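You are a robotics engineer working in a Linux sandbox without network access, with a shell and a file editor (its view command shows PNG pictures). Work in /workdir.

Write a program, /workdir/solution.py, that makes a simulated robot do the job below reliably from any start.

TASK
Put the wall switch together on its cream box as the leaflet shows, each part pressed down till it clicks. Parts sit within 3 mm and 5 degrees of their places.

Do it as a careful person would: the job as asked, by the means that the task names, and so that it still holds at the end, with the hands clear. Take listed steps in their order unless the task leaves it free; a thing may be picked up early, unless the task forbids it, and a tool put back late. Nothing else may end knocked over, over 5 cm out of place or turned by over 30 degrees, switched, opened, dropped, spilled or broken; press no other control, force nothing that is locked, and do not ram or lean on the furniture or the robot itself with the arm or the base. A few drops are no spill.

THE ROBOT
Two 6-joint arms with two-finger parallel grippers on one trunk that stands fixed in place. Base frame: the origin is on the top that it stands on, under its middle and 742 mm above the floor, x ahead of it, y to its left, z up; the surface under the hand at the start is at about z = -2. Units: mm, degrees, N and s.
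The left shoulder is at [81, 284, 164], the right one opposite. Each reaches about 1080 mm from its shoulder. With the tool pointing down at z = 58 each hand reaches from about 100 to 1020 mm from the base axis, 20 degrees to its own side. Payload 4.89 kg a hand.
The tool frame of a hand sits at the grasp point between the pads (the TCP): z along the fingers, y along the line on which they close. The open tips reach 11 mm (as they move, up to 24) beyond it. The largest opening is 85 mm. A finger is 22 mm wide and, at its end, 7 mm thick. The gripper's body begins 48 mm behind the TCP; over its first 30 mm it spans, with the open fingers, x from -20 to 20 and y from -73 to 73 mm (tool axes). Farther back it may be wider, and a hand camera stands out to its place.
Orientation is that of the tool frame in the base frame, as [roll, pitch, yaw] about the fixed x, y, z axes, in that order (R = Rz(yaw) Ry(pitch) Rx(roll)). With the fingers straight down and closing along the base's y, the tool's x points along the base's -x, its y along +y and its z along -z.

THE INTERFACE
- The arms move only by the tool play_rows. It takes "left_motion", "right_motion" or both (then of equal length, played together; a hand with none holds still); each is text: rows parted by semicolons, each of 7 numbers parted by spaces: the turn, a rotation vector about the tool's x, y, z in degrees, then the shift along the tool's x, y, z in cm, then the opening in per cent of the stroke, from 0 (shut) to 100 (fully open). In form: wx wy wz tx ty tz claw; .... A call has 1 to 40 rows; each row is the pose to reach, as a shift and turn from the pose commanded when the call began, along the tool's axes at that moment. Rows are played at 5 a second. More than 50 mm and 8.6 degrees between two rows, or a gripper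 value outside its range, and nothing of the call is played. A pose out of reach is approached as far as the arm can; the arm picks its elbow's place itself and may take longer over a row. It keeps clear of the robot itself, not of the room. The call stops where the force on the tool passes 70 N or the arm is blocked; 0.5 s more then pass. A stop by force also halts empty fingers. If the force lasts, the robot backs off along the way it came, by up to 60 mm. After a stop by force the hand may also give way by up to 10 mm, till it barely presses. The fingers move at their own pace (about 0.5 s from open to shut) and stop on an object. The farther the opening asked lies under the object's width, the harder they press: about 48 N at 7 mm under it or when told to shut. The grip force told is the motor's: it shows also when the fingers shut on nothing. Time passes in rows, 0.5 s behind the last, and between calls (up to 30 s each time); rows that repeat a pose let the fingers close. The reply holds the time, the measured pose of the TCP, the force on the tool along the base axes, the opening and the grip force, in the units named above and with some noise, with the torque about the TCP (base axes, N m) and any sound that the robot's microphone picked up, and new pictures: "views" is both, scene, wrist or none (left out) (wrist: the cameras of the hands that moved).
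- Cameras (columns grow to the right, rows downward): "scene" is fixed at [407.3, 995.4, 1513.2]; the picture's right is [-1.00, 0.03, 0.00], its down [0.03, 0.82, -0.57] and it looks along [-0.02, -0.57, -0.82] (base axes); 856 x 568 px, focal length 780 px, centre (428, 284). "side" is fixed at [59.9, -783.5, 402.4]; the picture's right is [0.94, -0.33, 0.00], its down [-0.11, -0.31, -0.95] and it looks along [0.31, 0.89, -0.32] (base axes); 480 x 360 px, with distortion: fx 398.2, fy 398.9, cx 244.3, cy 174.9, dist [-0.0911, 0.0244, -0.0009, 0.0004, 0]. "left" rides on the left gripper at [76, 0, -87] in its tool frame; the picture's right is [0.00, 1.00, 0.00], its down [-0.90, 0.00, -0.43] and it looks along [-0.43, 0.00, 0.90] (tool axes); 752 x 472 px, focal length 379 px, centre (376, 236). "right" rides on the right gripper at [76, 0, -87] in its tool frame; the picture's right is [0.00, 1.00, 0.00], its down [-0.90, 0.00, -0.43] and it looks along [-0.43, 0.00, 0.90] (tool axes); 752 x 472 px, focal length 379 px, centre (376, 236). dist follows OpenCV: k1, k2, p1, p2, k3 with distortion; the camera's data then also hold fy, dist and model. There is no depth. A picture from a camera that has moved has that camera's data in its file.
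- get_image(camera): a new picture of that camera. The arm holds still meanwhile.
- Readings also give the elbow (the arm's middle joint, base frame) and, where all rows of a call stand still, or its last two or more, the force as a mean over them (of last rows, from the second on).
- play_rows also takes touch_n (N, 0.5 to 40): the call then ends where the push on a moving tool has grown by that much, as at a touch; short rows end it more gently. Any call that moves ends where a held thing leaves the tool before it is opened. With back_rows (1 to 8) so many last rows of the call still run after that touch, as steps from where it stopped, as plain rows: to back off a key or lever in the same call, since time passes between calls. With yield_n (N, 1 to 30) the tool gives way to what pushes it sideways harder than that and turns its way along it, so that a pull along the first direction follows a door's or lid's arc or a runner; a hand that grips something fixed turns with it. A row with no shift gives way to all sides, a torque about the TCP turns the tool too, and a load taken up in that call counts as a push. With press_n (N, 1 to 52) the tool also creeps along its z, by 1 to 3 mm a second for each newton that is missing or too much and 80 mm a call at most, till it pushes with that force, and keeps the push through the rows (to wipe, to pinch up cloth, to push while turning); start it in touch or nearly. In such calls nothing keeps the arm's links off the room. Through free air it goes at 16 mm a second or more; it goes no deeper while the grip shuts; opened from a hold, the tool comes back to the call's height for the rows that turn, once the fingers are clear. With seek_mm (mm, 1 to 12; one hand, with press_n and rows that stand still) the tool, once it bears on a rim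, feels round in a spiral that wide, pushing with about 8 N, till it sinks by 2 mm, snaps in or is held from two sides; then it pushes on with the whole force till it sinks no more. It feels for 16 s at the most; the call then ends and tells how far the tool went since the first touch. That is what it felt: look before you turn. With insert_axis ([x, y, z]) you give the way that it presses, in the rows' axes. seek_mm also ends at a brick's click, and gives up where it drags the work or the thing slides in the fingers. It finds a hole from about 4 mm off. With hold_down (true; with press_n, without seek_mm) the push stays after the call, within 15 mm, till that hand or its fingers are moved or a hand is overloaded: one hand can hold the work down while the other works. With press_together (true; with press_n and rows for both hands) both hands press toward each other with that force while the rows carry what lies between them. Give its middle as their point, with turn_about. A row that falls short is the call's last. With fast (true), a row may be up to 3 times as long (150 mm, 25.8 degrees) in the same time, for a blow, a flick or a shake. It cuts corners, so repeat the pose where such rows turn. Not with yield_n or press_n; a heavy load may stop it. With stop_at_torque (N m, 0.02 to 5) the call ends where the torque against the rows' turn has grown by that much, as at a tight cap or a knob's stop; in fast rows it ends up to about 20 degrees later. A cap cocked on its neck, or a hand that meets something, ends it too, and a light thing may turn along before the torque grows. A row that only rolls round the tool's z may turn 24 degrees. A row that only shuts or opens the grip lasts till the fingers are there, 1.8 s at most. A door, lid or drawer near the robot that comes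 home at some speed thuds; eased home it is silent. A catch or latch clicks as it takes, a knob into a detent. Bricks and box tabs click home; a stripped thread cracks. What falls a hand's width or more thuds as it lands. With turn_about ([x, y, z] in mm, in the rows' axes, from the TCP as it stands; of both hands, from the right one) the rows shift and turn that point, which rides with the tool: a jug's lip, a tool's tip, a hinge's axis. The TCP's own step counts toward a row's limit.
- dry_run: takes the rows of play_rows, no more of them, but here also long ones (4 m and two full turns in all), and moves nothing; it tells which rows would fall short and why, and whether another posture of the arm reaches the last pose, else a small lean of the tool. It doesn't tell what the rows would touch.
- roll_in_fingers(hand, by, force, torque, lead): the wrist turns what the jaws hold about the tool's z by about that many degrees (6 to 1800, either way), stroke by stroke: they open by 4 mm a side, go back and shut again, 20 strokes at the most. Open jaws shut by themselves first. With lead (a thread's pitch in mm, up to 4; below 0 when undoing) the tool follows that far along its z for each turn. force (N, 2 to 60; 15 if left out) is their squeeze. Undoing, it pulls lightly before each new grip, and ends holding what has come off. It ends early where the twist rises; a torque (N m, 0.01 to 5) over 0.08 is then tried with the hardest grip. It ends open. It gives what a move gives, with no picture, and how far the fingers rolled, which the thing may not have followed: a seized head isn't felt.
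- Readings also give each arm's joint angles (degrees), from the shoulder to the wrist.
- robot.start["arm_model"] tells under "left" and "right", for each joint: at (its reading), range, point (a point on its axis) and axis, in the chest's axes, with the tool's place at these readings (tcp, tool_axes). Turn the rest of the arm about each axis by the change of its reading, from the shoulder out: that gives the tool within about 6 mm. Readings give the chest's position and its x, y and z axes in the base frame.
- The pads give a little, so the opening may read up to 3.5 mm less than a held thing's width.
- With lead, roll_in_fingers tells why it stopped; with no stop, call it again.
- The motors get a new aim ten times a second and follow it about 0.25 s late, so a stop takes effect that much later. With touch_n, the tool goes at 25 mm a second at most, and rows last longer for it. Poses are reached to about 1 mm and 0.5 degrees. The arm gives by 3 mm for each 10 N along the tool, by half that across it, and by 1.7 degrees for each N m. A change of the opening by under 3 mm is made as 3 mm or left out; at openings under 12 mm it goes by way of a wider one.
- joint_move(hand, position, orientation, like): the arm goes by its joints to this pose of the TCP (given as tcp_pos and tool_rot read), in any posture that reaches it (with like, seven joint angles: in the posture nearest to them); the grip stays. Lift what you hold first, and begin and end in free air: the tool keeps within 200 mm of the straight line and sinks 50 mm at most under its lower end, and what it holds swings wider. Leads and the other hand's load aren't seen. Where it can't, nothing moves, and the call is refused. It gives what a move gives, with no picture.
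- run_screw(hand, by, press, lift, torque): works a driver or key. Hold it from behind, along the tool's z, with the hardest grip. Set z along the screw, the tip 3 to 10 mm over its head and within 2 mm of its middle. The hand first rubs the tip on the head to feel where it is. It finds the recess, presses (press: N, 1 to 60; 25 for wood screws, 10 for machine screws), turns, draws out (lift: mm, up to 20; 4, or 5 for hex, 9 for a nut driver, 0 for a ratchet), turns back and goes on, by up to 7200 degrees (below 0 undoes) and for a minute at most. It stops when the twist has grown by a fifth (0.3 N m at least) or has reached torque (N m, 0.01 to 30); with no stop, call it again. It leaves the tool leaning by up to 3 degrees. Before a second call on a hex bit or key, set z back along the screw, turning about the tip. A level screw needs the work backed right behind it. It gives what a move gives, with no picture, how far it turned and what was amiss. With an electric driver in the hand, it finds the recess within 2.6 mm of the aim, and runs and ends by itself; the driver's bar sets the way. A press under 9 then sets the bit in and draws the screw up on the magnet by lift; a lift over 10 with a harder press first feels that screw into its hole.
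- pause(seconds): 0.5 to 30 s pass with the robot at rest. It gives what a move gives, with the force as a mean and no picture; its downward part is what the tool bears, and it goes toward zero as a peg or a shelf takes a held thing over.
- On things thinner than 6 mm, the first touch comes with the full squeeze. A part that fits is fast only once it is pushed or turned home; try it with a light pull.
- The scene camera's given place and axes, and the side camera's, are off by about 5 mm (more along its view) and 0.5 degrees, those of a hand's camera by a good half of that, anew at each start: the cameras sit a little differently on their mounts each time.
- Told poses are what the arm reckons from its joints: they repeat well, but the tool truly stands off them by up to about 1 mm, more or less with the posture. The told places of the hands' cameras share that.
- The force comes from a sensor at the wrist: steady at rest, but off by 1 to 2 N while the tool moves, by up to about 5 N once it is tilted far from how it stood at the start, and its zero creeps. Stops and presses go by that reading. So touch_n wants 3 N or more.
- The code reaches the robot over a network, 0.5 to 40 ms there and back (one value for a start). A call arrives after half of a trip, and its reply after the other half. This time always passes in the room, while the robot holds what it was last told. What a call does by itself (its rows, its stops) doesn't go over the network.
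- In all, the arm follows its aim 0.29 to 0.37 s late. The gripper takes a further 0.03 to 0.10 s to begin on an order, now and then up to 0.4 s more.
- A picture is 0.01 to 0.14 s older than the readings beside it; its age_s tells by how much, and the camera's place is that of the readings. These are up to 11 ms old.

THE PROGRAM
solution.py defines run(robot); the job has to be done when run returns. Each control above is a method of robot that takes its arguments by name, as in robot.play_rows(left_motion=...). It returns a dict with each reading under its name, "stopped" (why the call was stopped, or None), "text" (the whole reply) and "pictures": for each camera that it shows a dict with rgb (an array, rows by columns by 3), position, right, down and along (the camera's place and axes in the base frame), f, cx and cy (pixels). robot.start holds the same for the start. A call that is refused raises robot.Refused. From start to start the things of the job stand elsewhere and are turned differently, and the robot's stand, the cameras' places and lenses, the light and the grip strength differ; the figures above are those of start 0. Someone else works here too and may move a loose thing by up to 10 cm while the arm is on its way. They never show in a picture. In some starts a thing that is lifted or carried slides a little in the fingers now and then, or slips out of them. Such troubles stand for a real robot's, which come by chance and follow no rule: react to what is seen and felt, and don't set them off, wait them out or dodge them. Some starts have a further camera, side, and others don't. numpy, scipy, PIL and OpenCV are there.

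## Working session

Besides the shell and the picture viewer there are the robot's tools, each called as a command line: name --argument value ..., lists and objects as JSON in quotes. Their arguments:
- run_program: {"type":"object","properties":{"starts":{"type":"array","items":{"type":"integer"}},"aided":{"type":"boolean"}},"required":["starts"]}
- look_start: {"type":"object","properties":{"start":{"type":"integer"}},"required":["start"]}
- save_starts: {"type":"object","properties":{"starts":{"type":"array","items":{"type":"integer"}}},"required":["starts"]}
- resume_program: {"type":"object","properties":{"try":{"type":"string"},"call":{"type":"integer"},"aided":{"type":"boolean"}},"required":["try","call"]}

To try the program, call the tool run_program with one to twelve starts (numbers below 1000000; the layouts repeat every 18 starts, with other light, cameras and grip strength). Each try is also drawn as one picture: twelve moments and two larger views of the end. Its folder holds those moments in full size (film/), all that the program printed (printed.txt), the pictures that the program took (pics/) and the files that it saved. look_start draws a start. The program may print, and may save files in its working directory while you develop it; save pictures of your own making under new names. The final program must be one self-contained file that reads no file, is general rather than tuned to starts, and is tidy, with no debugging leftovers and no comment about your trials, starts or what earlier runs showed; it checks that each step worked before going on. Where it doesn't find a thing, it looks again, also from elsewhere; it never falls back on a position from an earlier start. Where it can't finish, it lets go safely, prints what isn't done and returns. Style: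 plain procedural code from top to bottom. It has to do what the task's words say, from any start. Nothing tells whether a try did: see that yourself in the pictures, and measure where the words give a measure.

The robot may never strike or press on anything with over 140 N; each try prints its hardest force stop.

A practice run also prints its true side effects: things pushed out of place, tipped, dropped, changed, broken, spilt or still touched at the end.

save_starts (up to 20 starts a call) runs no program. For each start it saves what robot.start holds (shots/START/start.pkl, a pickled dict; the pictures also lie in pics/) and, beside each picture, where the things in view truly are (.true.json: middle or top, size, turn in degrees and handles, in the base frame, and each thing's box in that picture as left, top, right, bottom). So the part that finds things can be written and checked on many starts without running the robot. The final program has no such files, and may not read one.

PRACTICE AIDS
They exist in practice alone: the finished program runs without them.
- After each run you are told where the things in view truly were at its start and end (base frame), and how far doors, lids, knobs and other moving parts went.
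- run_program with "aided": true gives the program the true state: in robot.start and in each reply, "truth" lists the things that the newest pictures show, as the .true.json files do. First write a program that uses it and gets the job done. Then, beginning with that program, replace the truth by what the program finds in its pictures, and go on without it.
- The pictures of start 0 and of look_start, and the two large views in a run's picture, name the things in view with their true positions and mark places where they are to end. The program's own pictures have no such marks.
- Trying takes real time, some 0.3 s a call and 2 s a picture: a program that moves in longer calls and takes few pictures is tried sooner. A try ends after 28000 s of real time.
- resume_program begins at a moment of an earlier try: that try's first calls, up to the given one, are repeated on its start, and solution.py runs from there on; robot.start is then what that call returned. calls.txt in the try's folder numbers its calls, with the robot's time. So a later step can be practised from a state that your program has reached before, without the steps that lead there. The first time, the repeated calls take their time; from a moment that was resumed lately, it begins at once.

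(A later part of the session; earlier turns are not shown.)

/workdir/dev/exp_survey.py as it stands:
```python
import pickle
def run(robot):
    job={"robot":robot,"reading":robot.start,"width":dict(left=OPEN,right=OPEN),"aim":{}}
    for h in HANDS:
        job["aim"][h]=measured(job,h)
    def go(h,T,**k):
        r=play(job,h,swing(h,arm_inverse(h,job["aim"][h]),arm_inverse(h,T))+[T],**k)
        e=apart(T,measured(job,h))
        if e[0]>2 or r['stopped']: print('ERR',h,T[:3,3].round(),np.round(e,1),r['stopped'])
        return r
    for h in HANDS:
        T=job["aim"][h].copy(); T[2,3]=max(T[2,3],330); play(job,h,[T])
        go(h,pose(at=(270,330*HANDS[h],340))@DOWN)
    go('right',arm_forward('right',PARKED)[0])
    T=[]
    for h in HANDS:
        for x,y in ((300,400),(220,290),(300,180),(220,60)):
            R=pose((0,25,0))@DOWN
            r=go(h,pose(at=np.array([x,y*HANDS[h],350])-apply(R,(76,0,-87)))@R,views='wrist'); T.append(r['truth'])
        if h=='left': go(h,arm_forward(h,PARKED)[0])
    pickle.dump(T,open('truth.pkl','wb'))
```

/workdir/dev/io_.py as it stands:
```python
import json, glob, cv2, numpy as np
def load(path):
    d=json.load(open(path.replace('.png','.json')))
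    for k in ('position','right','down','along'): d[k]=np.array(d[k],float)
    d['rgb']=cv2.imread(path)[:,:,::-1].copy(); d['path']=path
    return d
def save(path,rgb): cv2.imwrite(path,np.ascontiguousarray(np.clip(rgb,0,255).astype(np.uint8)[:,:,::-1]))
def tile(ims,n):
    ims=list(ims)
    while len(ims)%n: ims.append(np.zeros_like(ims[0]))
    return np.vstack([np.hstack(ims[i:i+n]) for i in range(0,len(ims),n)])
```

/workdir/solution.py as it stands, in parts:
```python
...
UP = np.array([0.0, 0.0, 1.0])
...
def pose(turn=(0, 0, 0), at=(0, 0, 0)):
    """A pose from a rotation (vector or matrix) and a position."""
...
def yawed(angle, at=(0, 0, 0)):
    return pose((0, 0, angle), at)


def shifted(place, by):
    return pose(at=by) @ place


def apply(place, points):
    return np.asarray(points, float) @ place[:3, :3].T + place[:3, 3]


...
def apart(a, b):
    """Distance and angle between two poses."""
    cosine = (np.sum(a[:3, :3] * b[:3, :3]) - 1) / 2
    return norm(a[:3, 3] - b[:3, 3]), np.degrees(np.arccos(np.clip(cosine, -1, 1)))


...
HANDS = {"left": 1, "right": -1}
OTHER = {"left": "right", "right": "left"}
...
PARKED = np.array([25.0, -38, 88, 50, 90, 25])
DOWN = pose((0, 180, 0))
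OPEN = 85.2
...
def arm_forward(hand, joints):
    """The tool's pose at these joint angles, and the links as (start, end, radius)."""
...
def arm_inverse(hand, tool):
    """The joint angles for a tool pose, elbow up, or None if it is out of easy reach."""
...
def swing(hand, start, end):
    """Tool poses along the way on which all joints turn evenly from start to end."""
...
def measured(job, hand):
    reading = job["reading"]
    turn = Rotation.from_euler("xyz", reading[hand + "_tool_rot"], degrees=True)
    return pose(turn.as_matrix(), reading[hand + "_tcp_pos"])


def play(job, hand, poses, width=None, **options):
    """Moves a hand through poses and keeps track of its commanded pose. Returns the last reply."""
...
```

run_program --starts '[0,1,2,3,4,5,6,7,8]' --aided true

```text
start 0: the program ran to its end; ended at 26 s after 14 calls; force stops 0; side effects: none; picture: runs/005_start0/film.png
truly, at the start (base frame, mm): support frame middle [296.0, 321.0, 14.0], turned -21.0 degrees; switch mechanism middle [339.0, 81.0, 9.0], turned 1.0 degrees; switch mechanism middle [302.0, 222.0, 17.0], turned -75.0 degrees; slim outlet insert middle [197.0, 208.0, 16.0], turned 176.0 degrees; rocker key middle [288.0, -65.0, 12.0], turned 112.0 degrees; rocker key middle [214.0, -103.0, 12.0], turned -94.0 degrees; cover plate middle [260.0, -251.0, 14.0], turned 14.0 degrees; wall switch leaflet middle [499.0, 81.0, 130.0], turned -87.0 degrees
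truly, at the end (base frame, mm): support frame middle [296.0, 321.0, 14.0], turned -21.0 degrees; switch mechanism middle [339.0, 81.0, 9.0], turned 1.0 degrees; switch mechanism middle [302.0, 222.0, 17.0], turned -75.0 degrees; slim outlet insert middle [197.0, 208.0, 16.0], turned 176.0 degrees; rocker key middle [288.0, -65.0, 12.0], turned 112.0 degrees; rocker key middle [214.0, -103.0, 12.0], turned -94.0 degrees; cover plate middle [260.0, -251.0, 14.0], turned 14.0 degrees; surface box middle [245.0, 65.0, 24.0], turned -94.0 degrees; wall switch board middle [245.0, 65.0, 7.0], turned -94.0 degrees; wall switch leaflet middle [499.0, 81.0, 130.0], turned -87.0 degrees

start 1: the program ran to its end; ended at 26 s after 14 calls; force stops 0; side effects: none; picture: runs/005_start1/film.png
truly, at the start (base frame, mm): support frame middle [212.0, 291.0, 10.0], turned -57.0 degrees; switch mechanism middle [227.0, 71.0, 13.0], turned -99.0 degrees; switch mechanism middle [273.0, 170.0, 9.0], turned 17.0 degrees; slim outlet insert middle [172.0, 60.0, 13.0], turned 136.0 degrees; rocker key middle [227.0, -389.0, 5.0], turned 43.0 degrees; rocker key middle [285.0, -145.0, 9.0], turned 103.0 degrees; cover plate middle [334.0, -315.0, 8.0], turned 12.0 degrees; wall switch leaflet middle [470.0, 43.0, 127.0], turned -94.0 degrees
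truly, at the end (base frame, mm): support frame middle [212.0, 291.0, 10.0], turned -57.0 degrees; switch mechanism middle [227.0, 71.0, 13.0], turned -99.0 degrees; switch mechanism middle [273.0, 170.0, 9.0], turned 17.0 degrees; slim outlet insert middle [172.0, 60.0, 13.0], turned 136.0 degrees; rocker key middle [227.0, -389.0, 5.0], turned 43.0 degrees; rocker key middle [285.0, -145.0, 9.0], turned 103.0 degrees; cover plate middle [334.0, -315.0, 8.0], turned 12.0 degrees; surface box middle [230.0, -30.0, 20.0], turned -82.0 degrees; wall switch board middle [230.0, -30.0, 3.0], turned -82.0 degrees; wall switch leaflet middle [470.0, 43.0, 127.0], turned -94.0 degrees

start 2: the program ran to its end; ended at 27 s after 14 calls; force stops 0; side effects: none; picture: runs/005_start2/film.png
truly, at the start (base frame, mm): support frame middle [158.0, 223.0, 12.0], turned -72.0 degrees; switch mechanism middle [246.0, 152.0, 11.0], turned 5.0 degrees; switch mechanism middle [235.0, 87.0, 15.0], turned -88.0 degrees; slim outlet insert middle [160.0, 123.0, 15.0], turned 155.0 degrees; rocker key middle [277.0, -196.0, 11.0], turned 65.0 degrees; rocker key middle [297.0, -251.0, 11.0], turned -117.0 degrees; cover plate middle [292.0, -367.0, 17.0], turned -83.0 degrees; wall switch leaflet middle [444.0, -91.0, 129.0], turned -80.0 degrees
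truly, at the end (base frame, mm): support frame middle [158.0, 223.0, 12.0], turned -72.0 degrees; switch mechanism middle [246.0, 152.0, 11.0], turned 5.0 degrees; switch mechanism middle [235.0, 87.0, 15.0], turned -88.0 degrees; slim outlet insert middle [160.0, 123.0, 15.0], turned 155.0 degrees; rocker key middle [277.0, -196.0, 11.0], turned 65.0 degrees; rocker key middle [297.0, -251.0, 11.0], turned -117.0 degrees; cover plate middle [292.0, -367.0, 17.0], turned -83.0 degrees; surface box middle [221.0, -84.0, 22.0], turned -78.0 degrees; wall switch board middle [221.0, -84.0, 5.0], turned -78.0 degrees; wall switch leaflet middle [444.0, -91.0, 129.0], turned -80.0 degrees

start 3: the program ran to its end; ended at 28 s after 14 calls; force stops 0; side effects: none; picture: runs/005_start3/film.png
truly, at the start (base frame, mm): support frame middle [246.0, 349.0, 15.0], turned -100.0 degrees; switch mechanism middle [310.0, 338.0, 18.0], turned 58.0 degrees; switch mechanism middle [308.0, 276.0, 15.0], turned -10.0 degrees; slim outlet insert middle [238.0, -62.0, 18.0], turned -28.0 degrees; rocker key middle [188.0, 215.0, 14.0], turned 27.0 degrees; rocker key middle [276.0, 191.0, 14.0], turned -68.0 degrees; cover plate middle [146.0, -254.0, 16.0], turned 170.0 degrees; wall switch leaflet middle [439.0, -36.0, 132.0], turned -98.0 degrees; surface box middle [209.0, 69.0, 25.0], turned -100.0 degrees; wall switch board middle [209.0, 69.0, 8.0], turned -100.0 degrees
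truly, at the end (base frame, mm): support frame middle [246.0, 349.0, 15.0], turned -100.0 degrees; switch mechanism middle [310.0, 338.0, 18.0], turned 58.0 degrees; switch mechanism middle [308.0, 276.0, 15.0], turned -10.0 degrees; slim outlet insert middle [238.0, -62.0, 18.0], turned -28.0 degrees; rocker key middle [188.0, 215.0, 14.0], turned 27.0 degrees; rocker key middle [276.0, 191.0, 14.0], turned -68.0 degrees; cover plate middle [146.0, -254.0, 16.0], turned 170.0 degrees; wall switch leaflet middle [439.0, -36.0, 132.0], turned -98.0 degrees; surface box middle [209.0, 69.0, 25.0], turned -100.0 degrees; wall switch board middle [209.0, 69.0, 8.0], turned -100.0 degrees

start 4: the program ran to its end; ended at 27 s after 14 calls; force stops 0; side effects: none; picture: runs/005_start4/film.png
truly, at the start (base frame, mm): support frame middle [308.0, 334.0, 3.0], turned 167.0 degrees; switch mechanism middle [210.0, 307.0, 10.0], turned 179.0 degrees; switch mechanism middle [307.0, 122.0, 6.0], turned -5.0 degrees; slim outlet insert middle [309.0, 7.0, 2.0], turned -21.0 degrees; rocker key middle [247.0, -114.0, 5.0], turned 19.0 degrees; rocker key middle [249.0, 127.0, 5.0], turned 12.0 degrees; cover plate middle [187.0, -315.0, 9.0], turned 174.0 degrees; wall switch leaflet middle [461.0, -67.0, 123.0], turned -89.0 degrees; surface box middle [222.0, -4.0, 17.0], turned -95.0 degrees; wall switch board middle [222.0, -4.0, 0.0], turned -95.0 degrees
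truly, at the end (base frame, mm): support frame middle [308.0, 334.0, 3.0], turned 167.0 degrees; switch mechanism middle [210.0, 307.0, 10.0], turned 179.0 degrees; switch mechanism middle [307.0, 122.0, 6.0], turned -5.0 degrees; slim outlet insert middle [309.0, 7.0, 2.0], turned -21.0 degrees; rocker key middle [247.0, -114.0, 5.0], turned 19.0 degrees; rocker key middle [249.0, 127.0, 5.0], turned 12.0 degrees; cover plate middle [187.0, -315.0, 9.0], turned 174.0 degrees; surface box middle [222.0, -4.0, 17.0], turned -95.0 degrees; wall switch board middle [222.0, -4.0, 0.0], turned -95.0 degrees; wall switch leaflet middle [461.0, -67.0, 123.0], turned -89.0 degrees

start 5: the program ran to its end; ended at 26 s after 14 calls; force stops 0; side effects: none; picture: runs/005_start5/film.png
truly, at the start (base frame, mm): support frame middle [230.0, 364.0, 4.0], turned -175.0 degrees; switch mechanism middle [169.0, 131.0, 9.0], turned 18.0 degrees; switch mechanism middle [287.0, 151.0, 6.0], turned 0.0 degrees; slim outlet insert middle [185.0, 273.0, 9.0], turned 59.0 degrees; rocker key middle [284.0, -194.0, -3.0], turned -178.0 degrees; rocker key middle [261.0, -119.0, 5.0], turned 123.0 degrees; cover plate middle [264.0, -289.0, 5.0], turned -164.0 degrees; wall switch leaflet middle [463.0, 36.0, 123.0], turned -91.0 degrees
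truly, at the end (base frame, mm): support frame middle [230.0, 364.0, 4.0], turned -175.0 degrees; switch mechanism middle [169.0, 131.0, 9.0], turned 18.0 degrees; switch mechanism middle [287.0, 151.0, 6.0], turned 0.0 degrees; slim outlet insert middle [185.0, 273.0, 9.0], turned 59.0 degrees; rocker key middle [284.0, -194.0, -3.0], turned -178.0 degrees; rocker key middle [261.0, -119.0, 5.0], turned 123.0 degrees; cover plate middle [264.0, -289.0, 5.0], turned -164.0 degrees; surface box middle [215.0, 29.0, 16.0], turned -90.0 degrees; wall switch board middle [215.0, 29.0, -1.0], turned -90.0 degrees; wall switch leaflet middle [463.0, 36.0, 123.0], turned -91.0 degrees

start 6: the program ran to its end; ended at 28 s after 14 calls; force stops 0; side effects: none; picture: runs/005_start6/film.png
truly, at the start (base frame, mm): support frame middle [270.0, 323.0, 6.0], turned 60.0 degrees; switch mechanism middle [308.0, 212.0, 7.0], turned 1.0 degrees; switch mechanism middle [174.0, 241.0, 8.0], turned -179.0 degrees; slim outlet insert middle [313.0, 58.0, 6.0], turned 1.0 degrees; rocker key middle [238.0, -173.0, 6.0], turned 67.0 degrees; rocker key middle [317.0, -163.0, -2.0], turned 0.0 degrees; cover plate middle [297.0, -351.0, 7.0], turned 40.0 degrees; wall switch leaflet middle [476.0, 9.0, 124.0], turned -89.0 degrees
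truly, at the end (base frame, mm): support frame middle [270.0, 323.0, 6.0], turned 60.0 degrees; switch mechanism middle [308.0, 212.0, 7.0], turned 1.0 degrees; switch mechanism middle [174.0, 241.0, 8.0], turned -179.0 degrees; slim outlet insert middle [313.0, 58.0, 6.0], turned 1.0 degrees; rocker key middle [238.0, -173.0, 6.0], turned 67.0 degrees; rocker key middle [317.0, -163.0, -2.0], turned 0.0 degrees; cover plate middle [297.0, -351.0, 7.0], turned 40.0 degrees; surface box middle [245.0, -31.0, 17.0], turned -89.0 degrees; wall switch board middle [245.0, -31.0, 0.0], turned -89.0 degrees; wall switch leaflet middle [476.0, 9.0, 124.0], turned -89.0 degrees

start 7: the program ran to its end; ended at 28 s after 14 calls; force stops 0; side effects: none; picture: runs/005_start7/film.png
truly, at the start (base frame, mm): support frame middle [280.0, 218.0, 13.0], turned -43.0 degrees; switch mechanism middle [263.0, 118.0, 17.0], turned 66.0 degrees; switch mechanism middle [181.0, 108.0, 17.0], turned 116.0 degrees; slim outlet insert middle [178.0, 271.0, 17.0], turned 55.0 degrees; rocker key middle [208.0, -201.0, 13.0], turned 77.0 degrees; rocker key middle [289.0, -288.0, 7.0], turned 36.0 degrees; cover plate middle [234.0, -411.0, 14.0], turned -136.0 degrees; wall switch leaflet middle [469.0, -124.0, 131.0], turned -73.0 degrees
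truly, at the end (base frame, mm): support frame middle [280.0, 218.0, 13.0], turned -43.0 degrees; switch mechanism middle [263.0, 118.0, 17.0], turned 66.0 degrees; switch mechanism middle [181.0, 108.0, 17.0], turned 116.0 degrees; slim outlet insert middle [178.0, 271.0, 17.0], turned 55.0 degrees; rocker key middle [208.0, -201.0, 13.0], turned 77.0 degrees; rocker key middle [289.0, -288.0, 7.0], turned 36.0 degrees; cover plate middle [234.0, -411.0, 14.0], turned -136.0 degrees; surface box middle [216.0, -64.0, 24.0], turned -89.0 degrees; wall switch board middle [216.0, -64.0, 7.0], turned -89.0 degrees; wall switch leaflet middle [469.0, -124.0, 131.0], turned -73.0 degrees

start 8: the program ran to its end; ended at 28 s after 14 calls; force stops 0; side effects: none; picture: runs/005_start8/film.png
truly, at the start (base frame, mm): support frame middle [136.0, 149.0, 16.0], turned -77.0 degrees; switch mechanism middle [208.0, 202.0, 15.0], turned 13.0 degrees; switch mechanism middle [166.0, -34.0, 19.0], turned -159.0 degrees; slim outlet insert middle [238.0, 53.0, 16.0], turned 13.0 degrees; rocker key middle [262.0, -206.0, 14.0], turned 83.0 degrees; rocker key middle [229.0, -294.0, 14.0], turned -77.0 degrees; cover plate middle [257.0, -373.0, 17.0], turned 24.0 degrees; wall switch leaflet middle [425.0, -55.0, 132.0], turned -73.0 degrees; red tape gun middle [271.0, -830.0, 29.0], turned 23.0 degrees; brown carton left top flap middle [356.0, -1009.0, 8.0], turned to 0.0 degrees (shut 90.0, open 0.0); brown carton left wall middle [276.0, -1027.0, 8.0], turned to 2.0 degrees (shut 90.0, open 0.0); surface box middle [209.0, -125.0, 26.0], turned -77.0 degrees; brown carton front top flap middle [367.0, -1042.0, 1.0], turned to 0.0 degrees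 (shut 90.0, open 0.0); wall switch board middle [209.0, -125.0, 9.0], turned -77.0 degrees; brown carton middle [283.0, -1061.0, 1.0], turned -77.0 degrees; brown carton left bottom flap middle [195.0, -1045.0, 8.0], turned to 0.0 degrees (shut 90.0, open 0.0)
truly, at the end (base frame, mm): support frame middle [136.0, 149.0, 16.0], turned -77.0 degrees; switch mechanism middle [208.0, 202.0, 15.0], turned 13.0 degrees; switch mechanism middle [166.0, -34.0, 19.0], turned -159.0 degrees; slim outlet insert middle [238.0, 53.0, 16.0], turned 13.0 degrees; rocker key middle [262.0, -206.0, 14.0], turned 83.0 degrees; rocker key middle [229.0, -294.0, 14.0], turned -77.0 degrees; cover plate middle [257.0, -373.0, 17.0], turned 24.0 degrees; surface box middle [209.0, -125.0, 26.0], turned -77.0 degrees; wall switch leaflet middle [425.0, -55.0, 132.0], turned -73.0 degrees; wall switch board middle [209.0, -125.0, 9.0], turned -77.0 degrees
truly, parts that move: brown carton left top flap turns from 90 (shut) to 0 (open) degrees: 0 at the start, 0 to 0 on the way, 0 at the end; brown carton left wall turns from 90 (shut) to 0 (open) degrees: 2 at the start, 2 to 2 on the way, 2 at the end; brown carton front top flap turns from 90 (shut) to 0 (open) degrees: 0 at the start, 0 to 0 on the way, 0 at the end; brown carton left bottom flap turns from 90 (shut) to 0 (open) degrees: 0 at the start, 0 to 0 on the way, 0 at the end; brown carton front bottom flap turns from 90 (shut) to 0 (open) degrees: 0 at the start, 0 to 0 on the way, 0 at the end
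```

```bash
cd /workdir
cat > dev/show_survey.py <<'EOF'
import sys; sys.path.insert(0,'dev')
from io_ import *
ims=[]
for s in range(9):
    P=sorted(glob.glob(f'runs/005_start{s}/pics/0*png'))[4:]
    for i in (1,5) if s%2 else (2,6): ims.append(cv2.resize(load(P[i])['rgb'],None,fx=.66,fy=.66,interpolation=cv2.INTER_AREA))
save('dev/m1.png',tile(ims[:16],4))
EOF
python3 dev/show_survey.py
```

```text
(no output)
```

View /workdir/dev/m1.png

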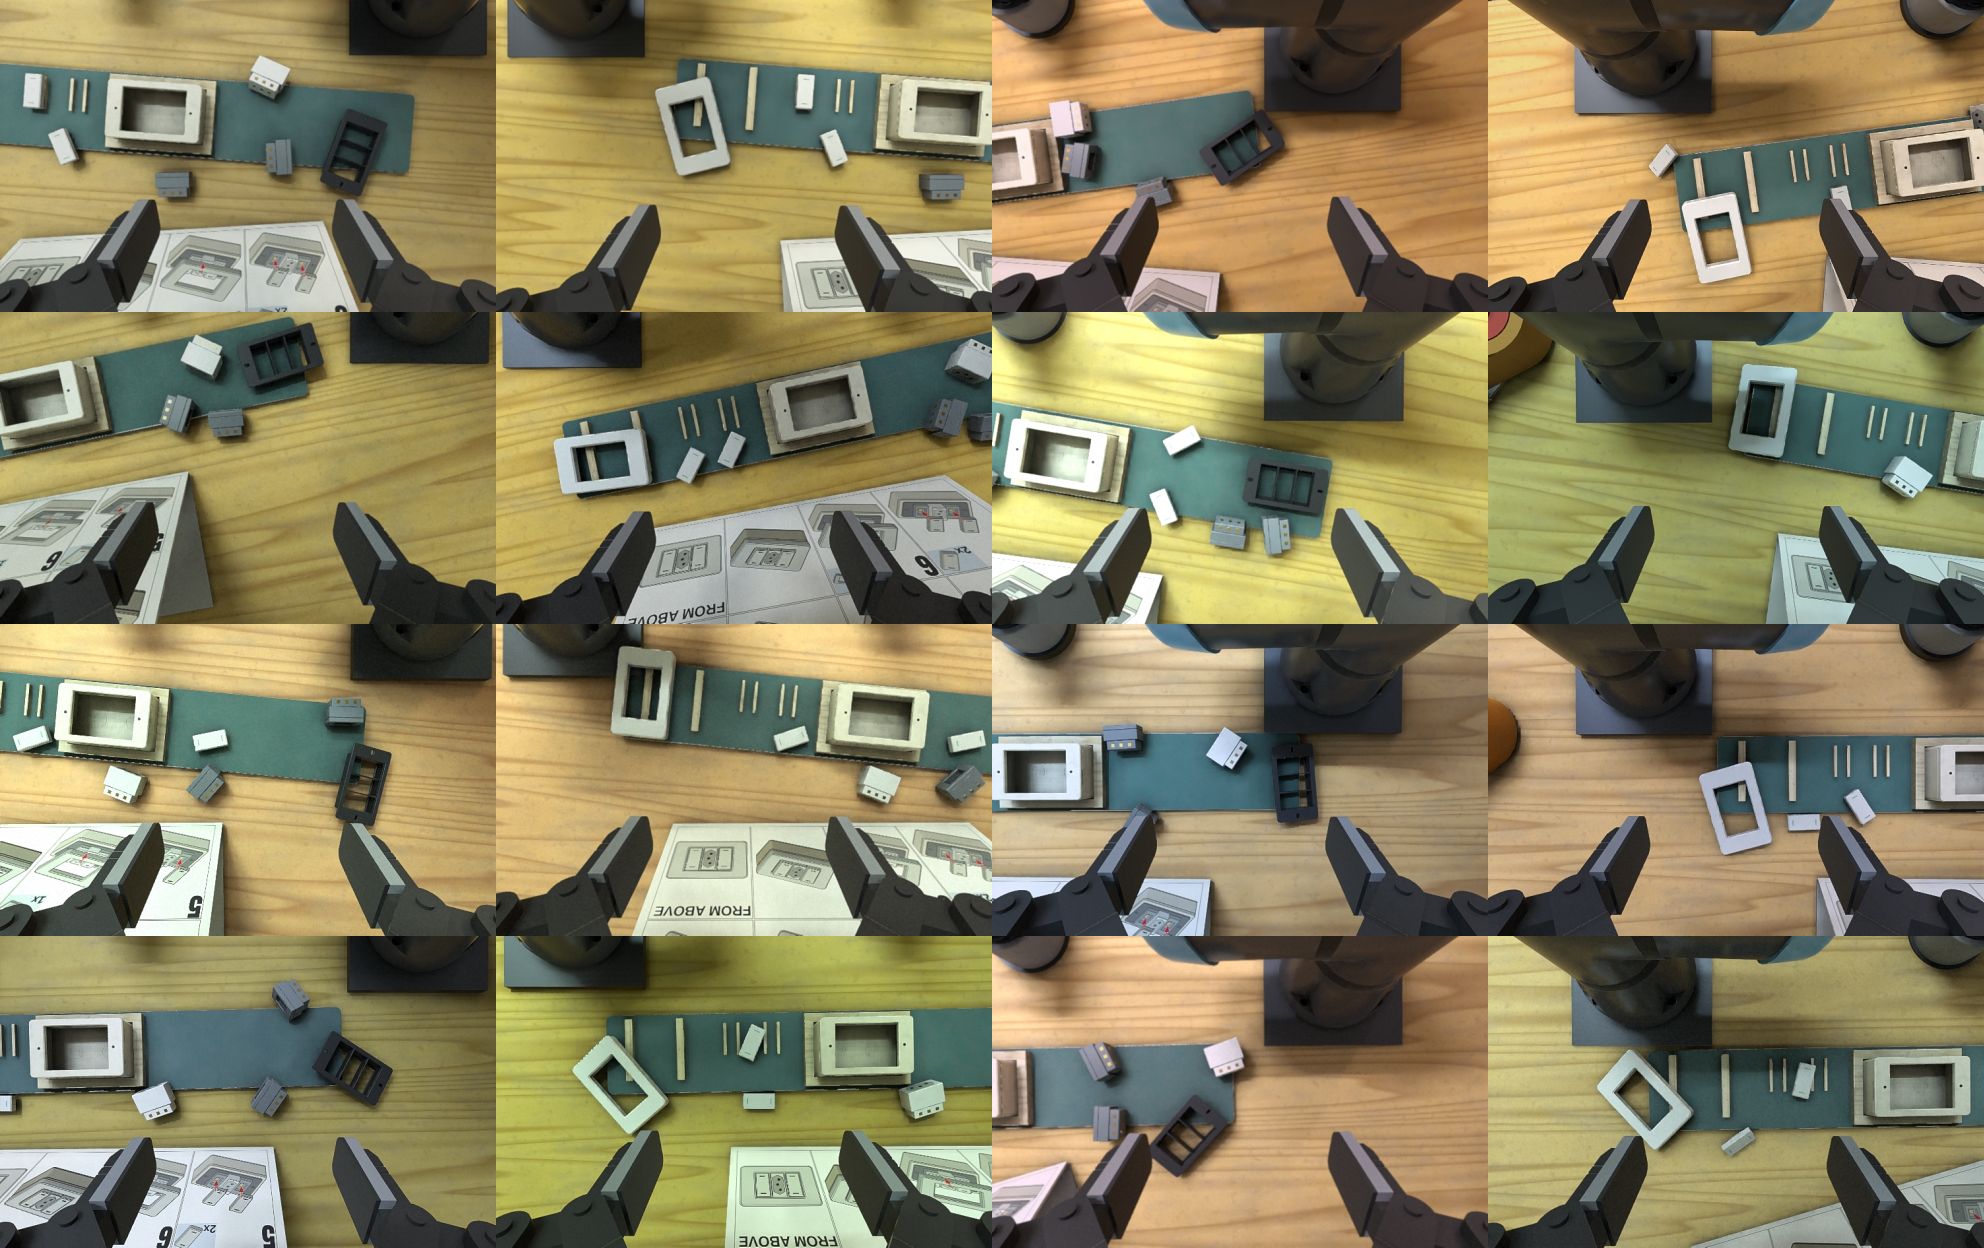

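run_program --starts '[9,10,11,12,13,14,15,16,17]' --aided true

```text
start 9: the program ran to its end; ended at 28 s after 14 calls; force stops 0; side effects: none; picture: runs/006_start9/film.png
truly, at the start (base frame, mm): support frame middle [218.0, 290.0, 6.0], turned -99.0 degrees; switch mechanism middle [145.0, 241.0, 10.0], turned -19.0 degrees; switch mechanism middle [220.0, 113.0, 10.0], turned -127.0 degrees; slim outlet insert middle [246.0, 36.0, 10.0], turned -180.0 degrees; rocker key middle [235.0, -277.0, 6.0], turned 62.0 degrees; rocker key middle [298.0, -200.0, 6.0], turned 87.0 degrees; cover plate middle [271.0, -395.0, 9.0], turned 31.0 degrees; wall switch leaflet middle [470.0, -28.0, 124.0], turned -90.0 degrees
truly, at the end (base frame, mm): support frame middle [218.0, 290.0, 6.0], turned -99.0 degrees; switch mechanism middle [145.0, 241.0, 10.0], turned -19.0 degrees; switch mechanism middle [220.0, 113.0, 10.0], turned -127.0 degrees; slim outlet insert middle [246.0, 36.0, 10.0], turned -180.0 degrees; rocker key middle [235.0, -277.0, 6.0], turned 62.0 degrees; rocker key middle [298.0, -200.0, 6.0], turned 87.0 degrees; cover plate middle [271.0, -395.0, 9.0], turned 31.0 degrees; surface box middle [227.0, -66.0, 17.0], turned -83.0 degrees; wall switch board middle [227.0, -66.0, 0.0], turned -83.0 degrees; wall switch leaflet middle [470.0, -28.0, 124.0], turned -90.0 degrees

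start 10: the program ran to its end; ended at 26 s after 14 calls; force stops 0; side effects: none; picture: runs/006_start10/film.png
truly, at the start (base frame, mm): support frame middle [253.0, 219.0, 7.0], turned 79.0 degrees; switch mechanism middle [335.0, 252.0, 7.0], turned -14.0 degrees; switch mechanism middle [293.0, 122.0, 10.0], turned 27.0 degrees; slim outlet insert middle [208.0, 149.0, 10.0], turned 83.0 degrees; rocker key middle [166.0, -94.0, 5.0], turned -104.0 degrees; rocker key middle [234.0, -169.0, 1.0], turned -129.0 degrees; cover plate middle [140.0, -271.0, 8.0], turned -6.0 degrees; wall switch leaflet middle [454.0, 31.0, 123.0], turned -103.0 degrees
truly, at the end (base frame, mm): support frame middle [253.0, 219.0, 7.0], turned 79.0 degrees; switch mechanism middle [335.0, 252.0, 7.0], turned -14.0 degrees; switch mechanism middle [293.0, 122.0, 10.0], turned 27.0 degrees; slim outlet insert middle [208.0, 149.0, 10.0], turned 83.0 degrees; rocker key middle [166.0, -94.0, 5.0], turned -104.0 degrees; rocker key middle [234.0, -169.0, 1.0], turned -129.0 degrees; cover plate middle [140.0, -271.0, 8.0], turned -6.0 degrees; surface box middle [211.0, 13.0, 17.0], turned -104.0 degrees; wall switch board middle [211.0, 13.0, 0.0], turned -104.0 degrees; wall switch leaflet middle [454.0, 31.0, 123.0], turned -103.0 degrees

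start 11: the program ran to its end; ended at 25 s after 14 calls; force stops 0; side effects: none; picture: runs/006_start11/film.png
truly, at the start (base frame, mm): support frame middle [268.0, 291.0, 16.0], turned 139.0 degrees; switch mechanism middle [272.0, 93.0, 19.0], turned -25.0 degrees; switch mechanism middle [203.0, 137.0, 24.0], turned -96.0 degrees; slim outlet insert middle [288.0, 149.0, 17.0], turned -4.0 degrees; rocker key middle [247.0, -145.0, 15.0], turned -20.0 degrees; rocker key middle [167.0, -147.0, 15.0], turned -170.0 degrees; cover plate middle [247.0, -353.0, 15.0], turned -18.0 degrees; wall switch leaflet middle [452.0, -42.0, 133.0], turned -90.0 degrees; surface box middle [211.0, -11.0, 26.0], turned -94.0 degrees; wall switch board middle [211.0, -11.0, 9.0], turned -94.0 degrees
truly, at the end (base frame, mm): support frame middle [268.0, 291.0, 16.0], turned 139.0 degrees; switch mechanism middle [272.0, 93.0, 19.0], turned -25.0 degrees; switch mechanism middle [203.0, 137.0, 24.0], turned -96.0 degrees; slim outlet insert middle [288.0, 149.0, 17.0], turned -4.0 degrees; rocker key middle [247.0, -145.0, 15.0], turned -20.0 degrees; rocker key middle [167.0, -147.0, 15.0], turned -170.0 degrees; cover plate middle [247.0, -353.0, 15.0], turned -18.0 degrees; surface box middle [211.0, -11.0, 26.0], turned -94.0 degrees; wall switch board middle [211.0, -11.0, 9.0], turned -94.0 degrees; wall switch leaflet middle [452.0, -42.0, 133.0], turned -90.0 degrees

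start 12: the program ran to its end; ended at 28 s after 14 calls; force stops 0; side effects: none; picture: runs/006_start12/film.png
truly, at the start (base frame, mm): support frame middle [258.0, 268.0, 11.0], turned -79.0 degrees; switch mechanism middle [301.0, 153.0, 12.0], turned -15.0 degrees; switch mechanism middle [289.0, -183.0, 11.0], turned -3.0 degrees; slim outlet insert middle [210.0, 118.0, 14.0], turned -82.0 degrees; rocker key middle [203.0, -161.0, 10.0], turned -93.0 degrees; rocker key middle [200.0, -216.0, 10.0], turned -93.0 degrees; cover plate middle [234.0, -380.0, 12.0], turned 142.0 degrees; wall switch leaflet middle [459.0, -100.0, 128.0], turned -87.0 degrees; surface box middle [227.0, -47.0, 21.0], turned -93.0 degrees
truly, at the end (base frame, mm): support frame middle [258.0, 268.0, 11.0], turned -79.0 degrees; switch mechanism middle [301.0, 153.0, 12.0], turned -15.0 degrees; switch mechanism middle [289.0, -183.0, 11.0], turned -3.0 degrees; slim outlet insert middle [210.0, 118.0, 14.0], turned -82.0 degrees; rocker key middle [203.0, -161.0, 10.0], turned -93.0 degrees; rocker key middle [200.0, -216.0, 10.0], turned -93.0 degrees; cover plate middle [234.0, -380.0, 12.0], turned 142.0 degrees; surface box middle [227.0, -47.0, 21.0], turned -93.0 degrees; wall switch board middle [227.0, -47.0, 4.0], turned -93.0 degrees; wall switch leaflet middle [459.0, -100.0, 128.0], turned -87.0 degrees

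start 13: the program ran to its end; ended at 26 s after 14 calls; force stops 0; side effects: none; picture: runs/006_start13/film.png
truly, at the start (base frame, mm): support frame middle [350.0, 267.0, 7.0], turned -32.0 degrees; switch mechanism middle [317.0, 91.0, 9.0], turned -12.0 degrees; switch mechanism middle [223.0, 193.0, 10.0], turned -130.0 degrees; slim outlet insert middle [226.0, 109.0, 10.0], turned -145.0 degrees; rocker key middle [248.0, -146.0, 6.0], turned -171.0 degrees; rocker key middle [181.0, -156.0, 6.0], turned -102.0 degrees; cover plate middle [226.0, -334.0, 6.0], turned 167.0 degrees; wall switch leaflet middle [471.0, -90.0, 124.0], turned -96.0 degrees
truly, at the end (base frame, mm): support frame middle [350.0, 267.0, 7.0], turned -32.0 degrees; switch mechanism middle [317.0, 91.0, 9.0], turned -12.0 degrees; switch mechanism middle [223.0, 193.0, 10.0], turned -130.0 degrees; slim outlet insert middle [226.0, 109.0, 10.0], turned -145.0 degrees; rocker key middle [248.0, -146.0, 6.0], turned -171.0 degrees; rocker key middle [181.0, -156.0, 6.0], turned -102.0 degrees; cover plate middle [226.0, -334.0, 6.0], turned 167.0 degrees; surface box middle [235.0, 6.0, 17.0], turned -102.0 degrees; wall switch board middle [235.0, 6.0, 0.0], turned -102.0 degrees; wall switch leaflet middle [471.0, -90.0, 124.0], turned -96.0 degrees

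start 14: the program ran to its end; ended at 27 s after 14 calls; force stops 0; side effects: none; picture: runs/006_start14/film.png
truly, at the start (base frame, mm): support frame middle [241.0, 279.0, 12.0], turned 148.0 degrees; switch mechanism middle [271.0, 185.0, 15.0], turned 28.0 degrees; switch mechanism middle [282.0, -90.0, 13.0], turned 17.0 degrees; slim outlet insert middle [222.0, 116.0, 15.0], turned -62.0 degrees; rocker key middle [263.0, -183.0, 10.0], turned 124.0 degrees; rocker key middle [197.0, -167.0, 10.0], turned -91.0 degrees; cover plate middle [225.0, -320.0, 15.0], turned -75.0 degrees; wall switch leaflet middle [446.0, 11.0, 129.0], turned -86.0 degrees; surface box middle [218.0, 3.0, 22.0], turned -91.0 degrees
truly, at the end (base frame, mm): support frame middle [241.0, 279.0, 12.0], turned 148.0 degrees; switch mechanism middle [271.0, 185.0, 15.0], turned 28.0 degrees; switch mechanism middle [282.0, -90.0, 13.0], turned 17.0 degrees; slim outlet insert middle [222.0, 116.0, 15.0], turned -62.0 degrees; rocker key middle [263.0, -183.0, 10.0], turned 124.0 degrees; rocker key middle [197.0, -167.0, 10.0], turned -91.0 degrees; cover plate middle [225.0, -320.0, 15.0], turned -75.0 degrees; surface box middle [218.0, 3.0, 22.0], turned -91.0 degrees; wall switch board middle [218.0, 3.0, 5.0], turned -91.0 degrees; wall switch leaflet middle [446.0, 11.0, 129.0], turned -86.0 degrees

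start 15: the program ran to its end; ended at 27 s after 14 calls; force stops 0; side effects: none; picture: runs/006_start15/film.png
truly, at the start (base frame, mm): support frame middle [309.0, 339.0, 8.0], turned -110.0 degrees; switch mechanism middle [267.0, 235.0, 16.0], turned -98.0 degrees; switch mechanism middle [306.0, 132.0, 11.0], turned -177.0 degrees; slim outlet insert middle [224.0, 152.0, 11.0], turned 95.0 degrees; rocker key middle [211.0, -65.0, 7.0], turned -101.0 degrees; rocker key middle [255.0, -132.0, 7.0], turned 135.0 degrees; cover plate middle [230.0, -259.0, 8.0], turned -156.0 degrees; wall switch leaflet middle [507.0, 31.0, 125.0], turned -99.0 degrees
truly, at the end (base frame, mm): support frame middle [309.0, 339.0, 8.0], turned -110.0 degrees; switch mechanism middle [267.0, 235.0, 16.0], turned -98.0 degrees; switch mechanism middle [306.0, 132.0, 11.0], turned -177.0 degrees; slim outlet insert middle [224.0, 152.0, 11.0], turned 95.0 degrees; rocker key middle [211.0, -65.0, 7.0], turned -101.0 degrees; rocker key middle [255.0, -132.0, 7.0], turned 135.0 degrees; cover plate middle [230.0, -259.0, 8.0], turned -156.0 degrees; surface box middle [250.0, 45.0, 18.0], turned -101.0 degrees; wall switch board middle [250.0, 45.0, 1.0], turned -101.0 degrees; wall switch leaflet middle [507.0, 31.0, 125.0], turned -99.0 degrees

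start 16: the program ran to its end; ended at 27 s after 14 calls; force stops 0; side effects: none; picture: runs/006_start16/film.png
truly, at the start (base frame, mm): support frame middle [122.0, 220.0, 12.0], turned 114.0 degrees; switch mechanism middle [178.0, 123.0, 15.0], turned 15.0 degrees; switch mechanism middle [40.0, 211.0, 13.0], turned -167.0 degrees; slim outlet insert middle [208.0, 43.0, 13.0], turned 13.0 degrees; rocker key middle [94.0, 51.0, 10.0], turned 13.0 degrees; rocker key middle [219.0, -454.0, 6.0], turned 3.0 degrees; cover plate middle [317.0, -416.0, 10.0], turned -24.0 degrees; wall switch leaflet middle [407.0, 3.0, 128.0], turned -90.0 degrees
truly, at the end (base frame, mm): support frame middle [122.0, 220.0, 12.0], turned 114.0 degrees; switch mechanism middle [178.0, 123.0, 15.0], turned 15.0 degrees; switch mechanism middle [40.0, 211.0, 13.0], turned -167.0 degrees; slim outlet insert middle [208.0, 43.0, 13.0], turned 13.0 degrees; rocker key middle [94.0, 51.0, 10.0], turned 13.0 degrees; rocker key middle [219.0, -454.0, 6.0], turned 3.0 degrees; cover plate middle [317.0, -416.0, 10.0], turned -24.0 degrees; wall switch leaflet middle [407.0, 3.0, 128.0], turned -90.0 degrees; surface box middle [177.0, -100.0, 22.0], turned -77.0 degrees; wall switch board middle [177.0, -100.0, 5.0], turned -77.0 degrees

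start 17: the program ran to its end; ended at 28 s after 14 calls; force stops 0; side effects: none; picture: runs/006_start17/film.png
truly, at the start (base frame, mm): support frame middle [137.0, 214.0, 16.0], turned 60.0 degrees; switch mechanism middle [117.0, 85.0, 19.0], turned -105.0 degrees; switch mechanism middle [167.0, 19.0, 24.0], turned -79.0 degrees; slim outlet insert middle [232.0, 134.0, 15.0], turned 13.0 degrees; rocker key middle [240.0, 43.0, 13.0], turned 96.0 degrees; rocker key middle [285.0, -233.0, 14.0], turned -105.0 degrees; cover plate middle [293.0, -445.0, 15.0], turned 26.0 degrees; wall switch leaflet middle [464.0, -145.0, 132.0], turned -71.0 degrees
truly, at the end (base frame, mm): support frame middle [137.0, 214.0, 16.0], turned 60.0 degrees; switch mechanism middle [117.0, 85.0, 19.0], turned -105.0 degrees; switch mechanism middle [167.0, 19.0, 24.0], turned -79.0 degrees; slim outlet insert middle [232.0, 134.0, 15.0], turned 13.0 degrees; rocker key middle [240.0, 43.0, 13.0], turned 96.0 degrees; rocker key middle [285.0, -233.0, 14.0], turned -105.0 degrees; cover plate middle [293.0, -445.0, 15.0], turned 26.0 degrees; surface box middle [217.0, -120.0, 26.0], turned -77.0 degrees; wall switch board middle [217.0, -120.0, 9.0], turned -77.0 degrees; wall switch leaflet middle [464.0, -145.0, 132.0], turned -71.0 degrees
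```

```bash
cd /workdir; cat > dev/show_survey.py <<'EOF'
import sys; sys.path.insert(0,'dev')
from io_ import *
ims=[]
for s,i in ((16,3),(16,1),(17,3),(9,3),(15,2),(1,3)):
    P=sorted(glob.glob(f'runs/00[56]_start{s}/pics/0*png'))[4:]
    ims.append(cv2.resize(load(P[i])['rgb'],None,fx=.85,fy=.85,interpolation=cv2.INTER_AREA))
save('dev/m1.png',tile(ims,3))
EOF
python3 dev/show_survey.py
```

```text
(no output)
```

View /workdir/dev/m1.png

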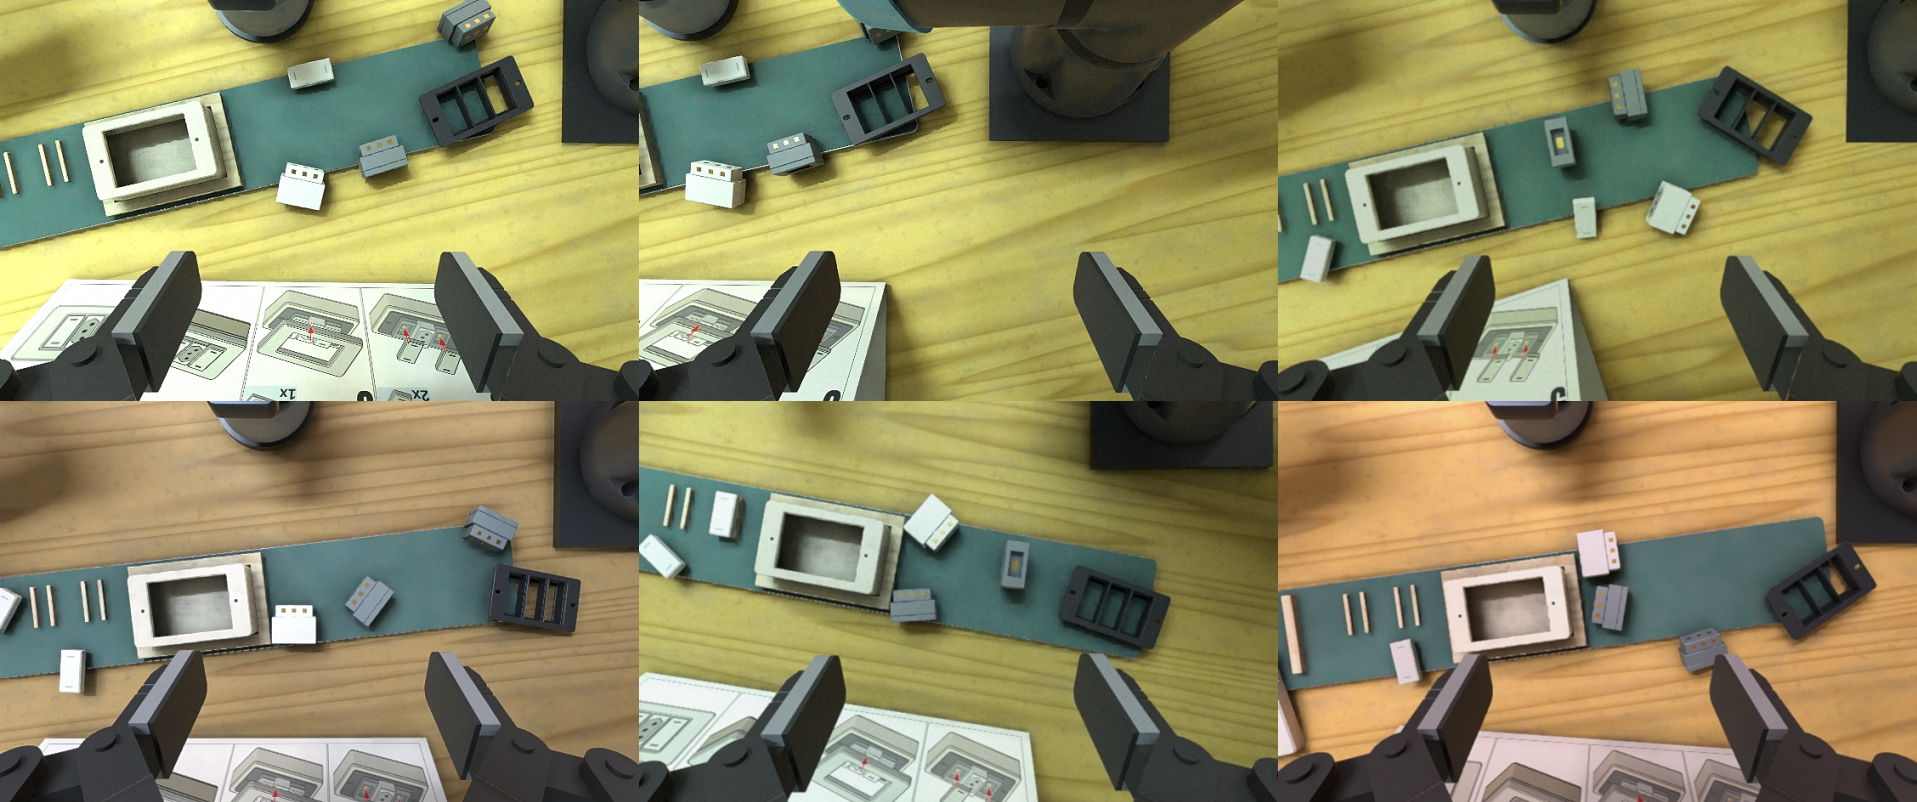

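```bash
cd /workdir
cat > dev/exp_phys.py <<'EOF'
def tip(w): return -32.8+np.sqrt(57.15**2-(w/2-5.3)**2)
def run(robot):
    job={"robot":robot,"reading":robot.start,"width":dict(left=OPEN,right=OPEN),"aim":{}}
    for h in HANDS:
        job["aim"][h]=measured(job,h)
    def say(h,tag):
        r=job['reading']
        print(tag,r[h+'_tcp_pos'],r[h+'_ft_force'],r[h+'_gripper_width'],r[h+'_grasp_force'],[l[:110] for l in r['text'].split('\n') if not l.startswith(('left_','right_','chest','clock','left joints','right joints'))])
    def go(h,T,**k):
        r=play(job,h,swing(h,arm_inverse(h,job["aim"][h]),arm_inverse(h,T))+[T],**k)
        e=apart(T,measured(job,h))
        if e[0]>2 or r['stopped']: print('ERR',h,T[:3,3].round(),np.round(e,1),r['stopped'])
    def touch(h,T,n=6):
        r=play(job,h,[T],touch_n=n)
        if r['stopped']: job['aim'][h][2,3]=measured(job,h)[2,3]
        say(h,'touch')
    def up(h,d,**k): play(job,h,[shifted(job['aim'][h],UP*d)]*2,**k)
    def grip(h,w,**k): play(job,h,[job['aim'][h]]*3,w,**k); say(h,'grip')
    def at(x,y,z,yaw): return yawed(yaw,(x,y,z))@DOWN
    def press(h,T,w):
        go(h,shifted(T,UP*25),width=w); touch(h,shifted(T,-UP*5),4)
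        for k in range(6): up(h,-3.5); say(h,'  press')
        up(h,21); say(h,'  off'); up(h,30); up(h,40,width=OPEN,views='wrist')
    for h in HANDS:
        T=job["aim"][h].copy(); T[2,3]=max(T[2,3],330); play(job,h,[T])
        go(h,pose(at=(270,330*HANDS[h],340))@DOWN)
    go('left',arm_forward('left',PARKED)[0])
    B=yawed(-101,(250,45,36))
    def job1(h,x,y,top,yaw,w,depth,bx,seat_top,pw,byaw=79):
        go(h,at(x,y,top+80,yaw),width=OPEN,views='wrist')
        z=top-depth+tip(w)
        play(job,h,[at(x,y,z+25,yaw)]*2,min(OPEN,w+14)); touch(h,at(x,y,z,yaw)); grip(h,w-8); up(h,70,views='wrist'); say(h,'lifted')
        p=apply(B,(bx,0,seat_top)); z=p[2]-depth+tip(w)
        go(h,at(p[0],p[1],z+45,byaw),views='wrist'); robot.get_image(camera=OTHER[h]); say(h,'over'); print('seated tcp z',z)
        touch(h,at(p[0],p[1],z,byaw),6); robot.get_image(camera=OTHER[h])
        grip(h,min(OPEN,w+10)); up(h,30); robot.get_image(camera=OTHER[h])
        press(h,at(p[0],p[1],p[2]+tip(pw),byaw),pw); robot.get_image(camera=OTHER[h])
    def watch(h):
        R=yawed(-90*HANDS[h])@pose((0,-45,0))@DOWN
        go(h,at(280,300*HANDS[h],300,0)); go(h,pose(at=(250,45+130*HANDS[h],200))@yawed(-90*HANDS[h])@DOWN); go(h,pose(at=(300,45+110*HANDS[h],90))@yawed(-25*HANDS[h])@R)
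    go('right',at(270,0,250,0))
    job1('right',309,339,16,70,58,5,0,1.5,47)
    go('right',at(260,120,150,30))
    job1('right',267,235,32,82,45,11,-24,7.5,28)
    job1('right',211,-65,13.5,79,45,5,-24,13.5,20)
    go('right',at(270,-200,300,0)); go('right',arm_forward('right',PARKED)[0])
    go('left',at(270,100,300,0))
    job1('left',230,-259,14.5,24,74,7,0,8,54,-101)
    for y,t in ((-90,15),(0,25),(90,35),(45,30)):
        R=yawed(y)@pose((0,-t,0))@DOWN
        go('left',pose(at=np.array([250,45,40])-apply(R,(76-.43*165,0,-87+.9*165)))@R,views='wrist')
EOF
cat dev/src/10*.py dev/src/40*.py dev/exp_phys.py > solution.py; grep -o '"name": "cover plate[^}]*' shots/15/pics/000_scene.true.json
```

```text
"name": "cover plate", "centre": [230.0, -259.0, 8.0], "size": [118.0, 74.0, 13.0], "yaw": -156.0, "tilt": 5, "foot_top_z": [-4.0, 21.0], "box": [543, 279, 599, 337]
```

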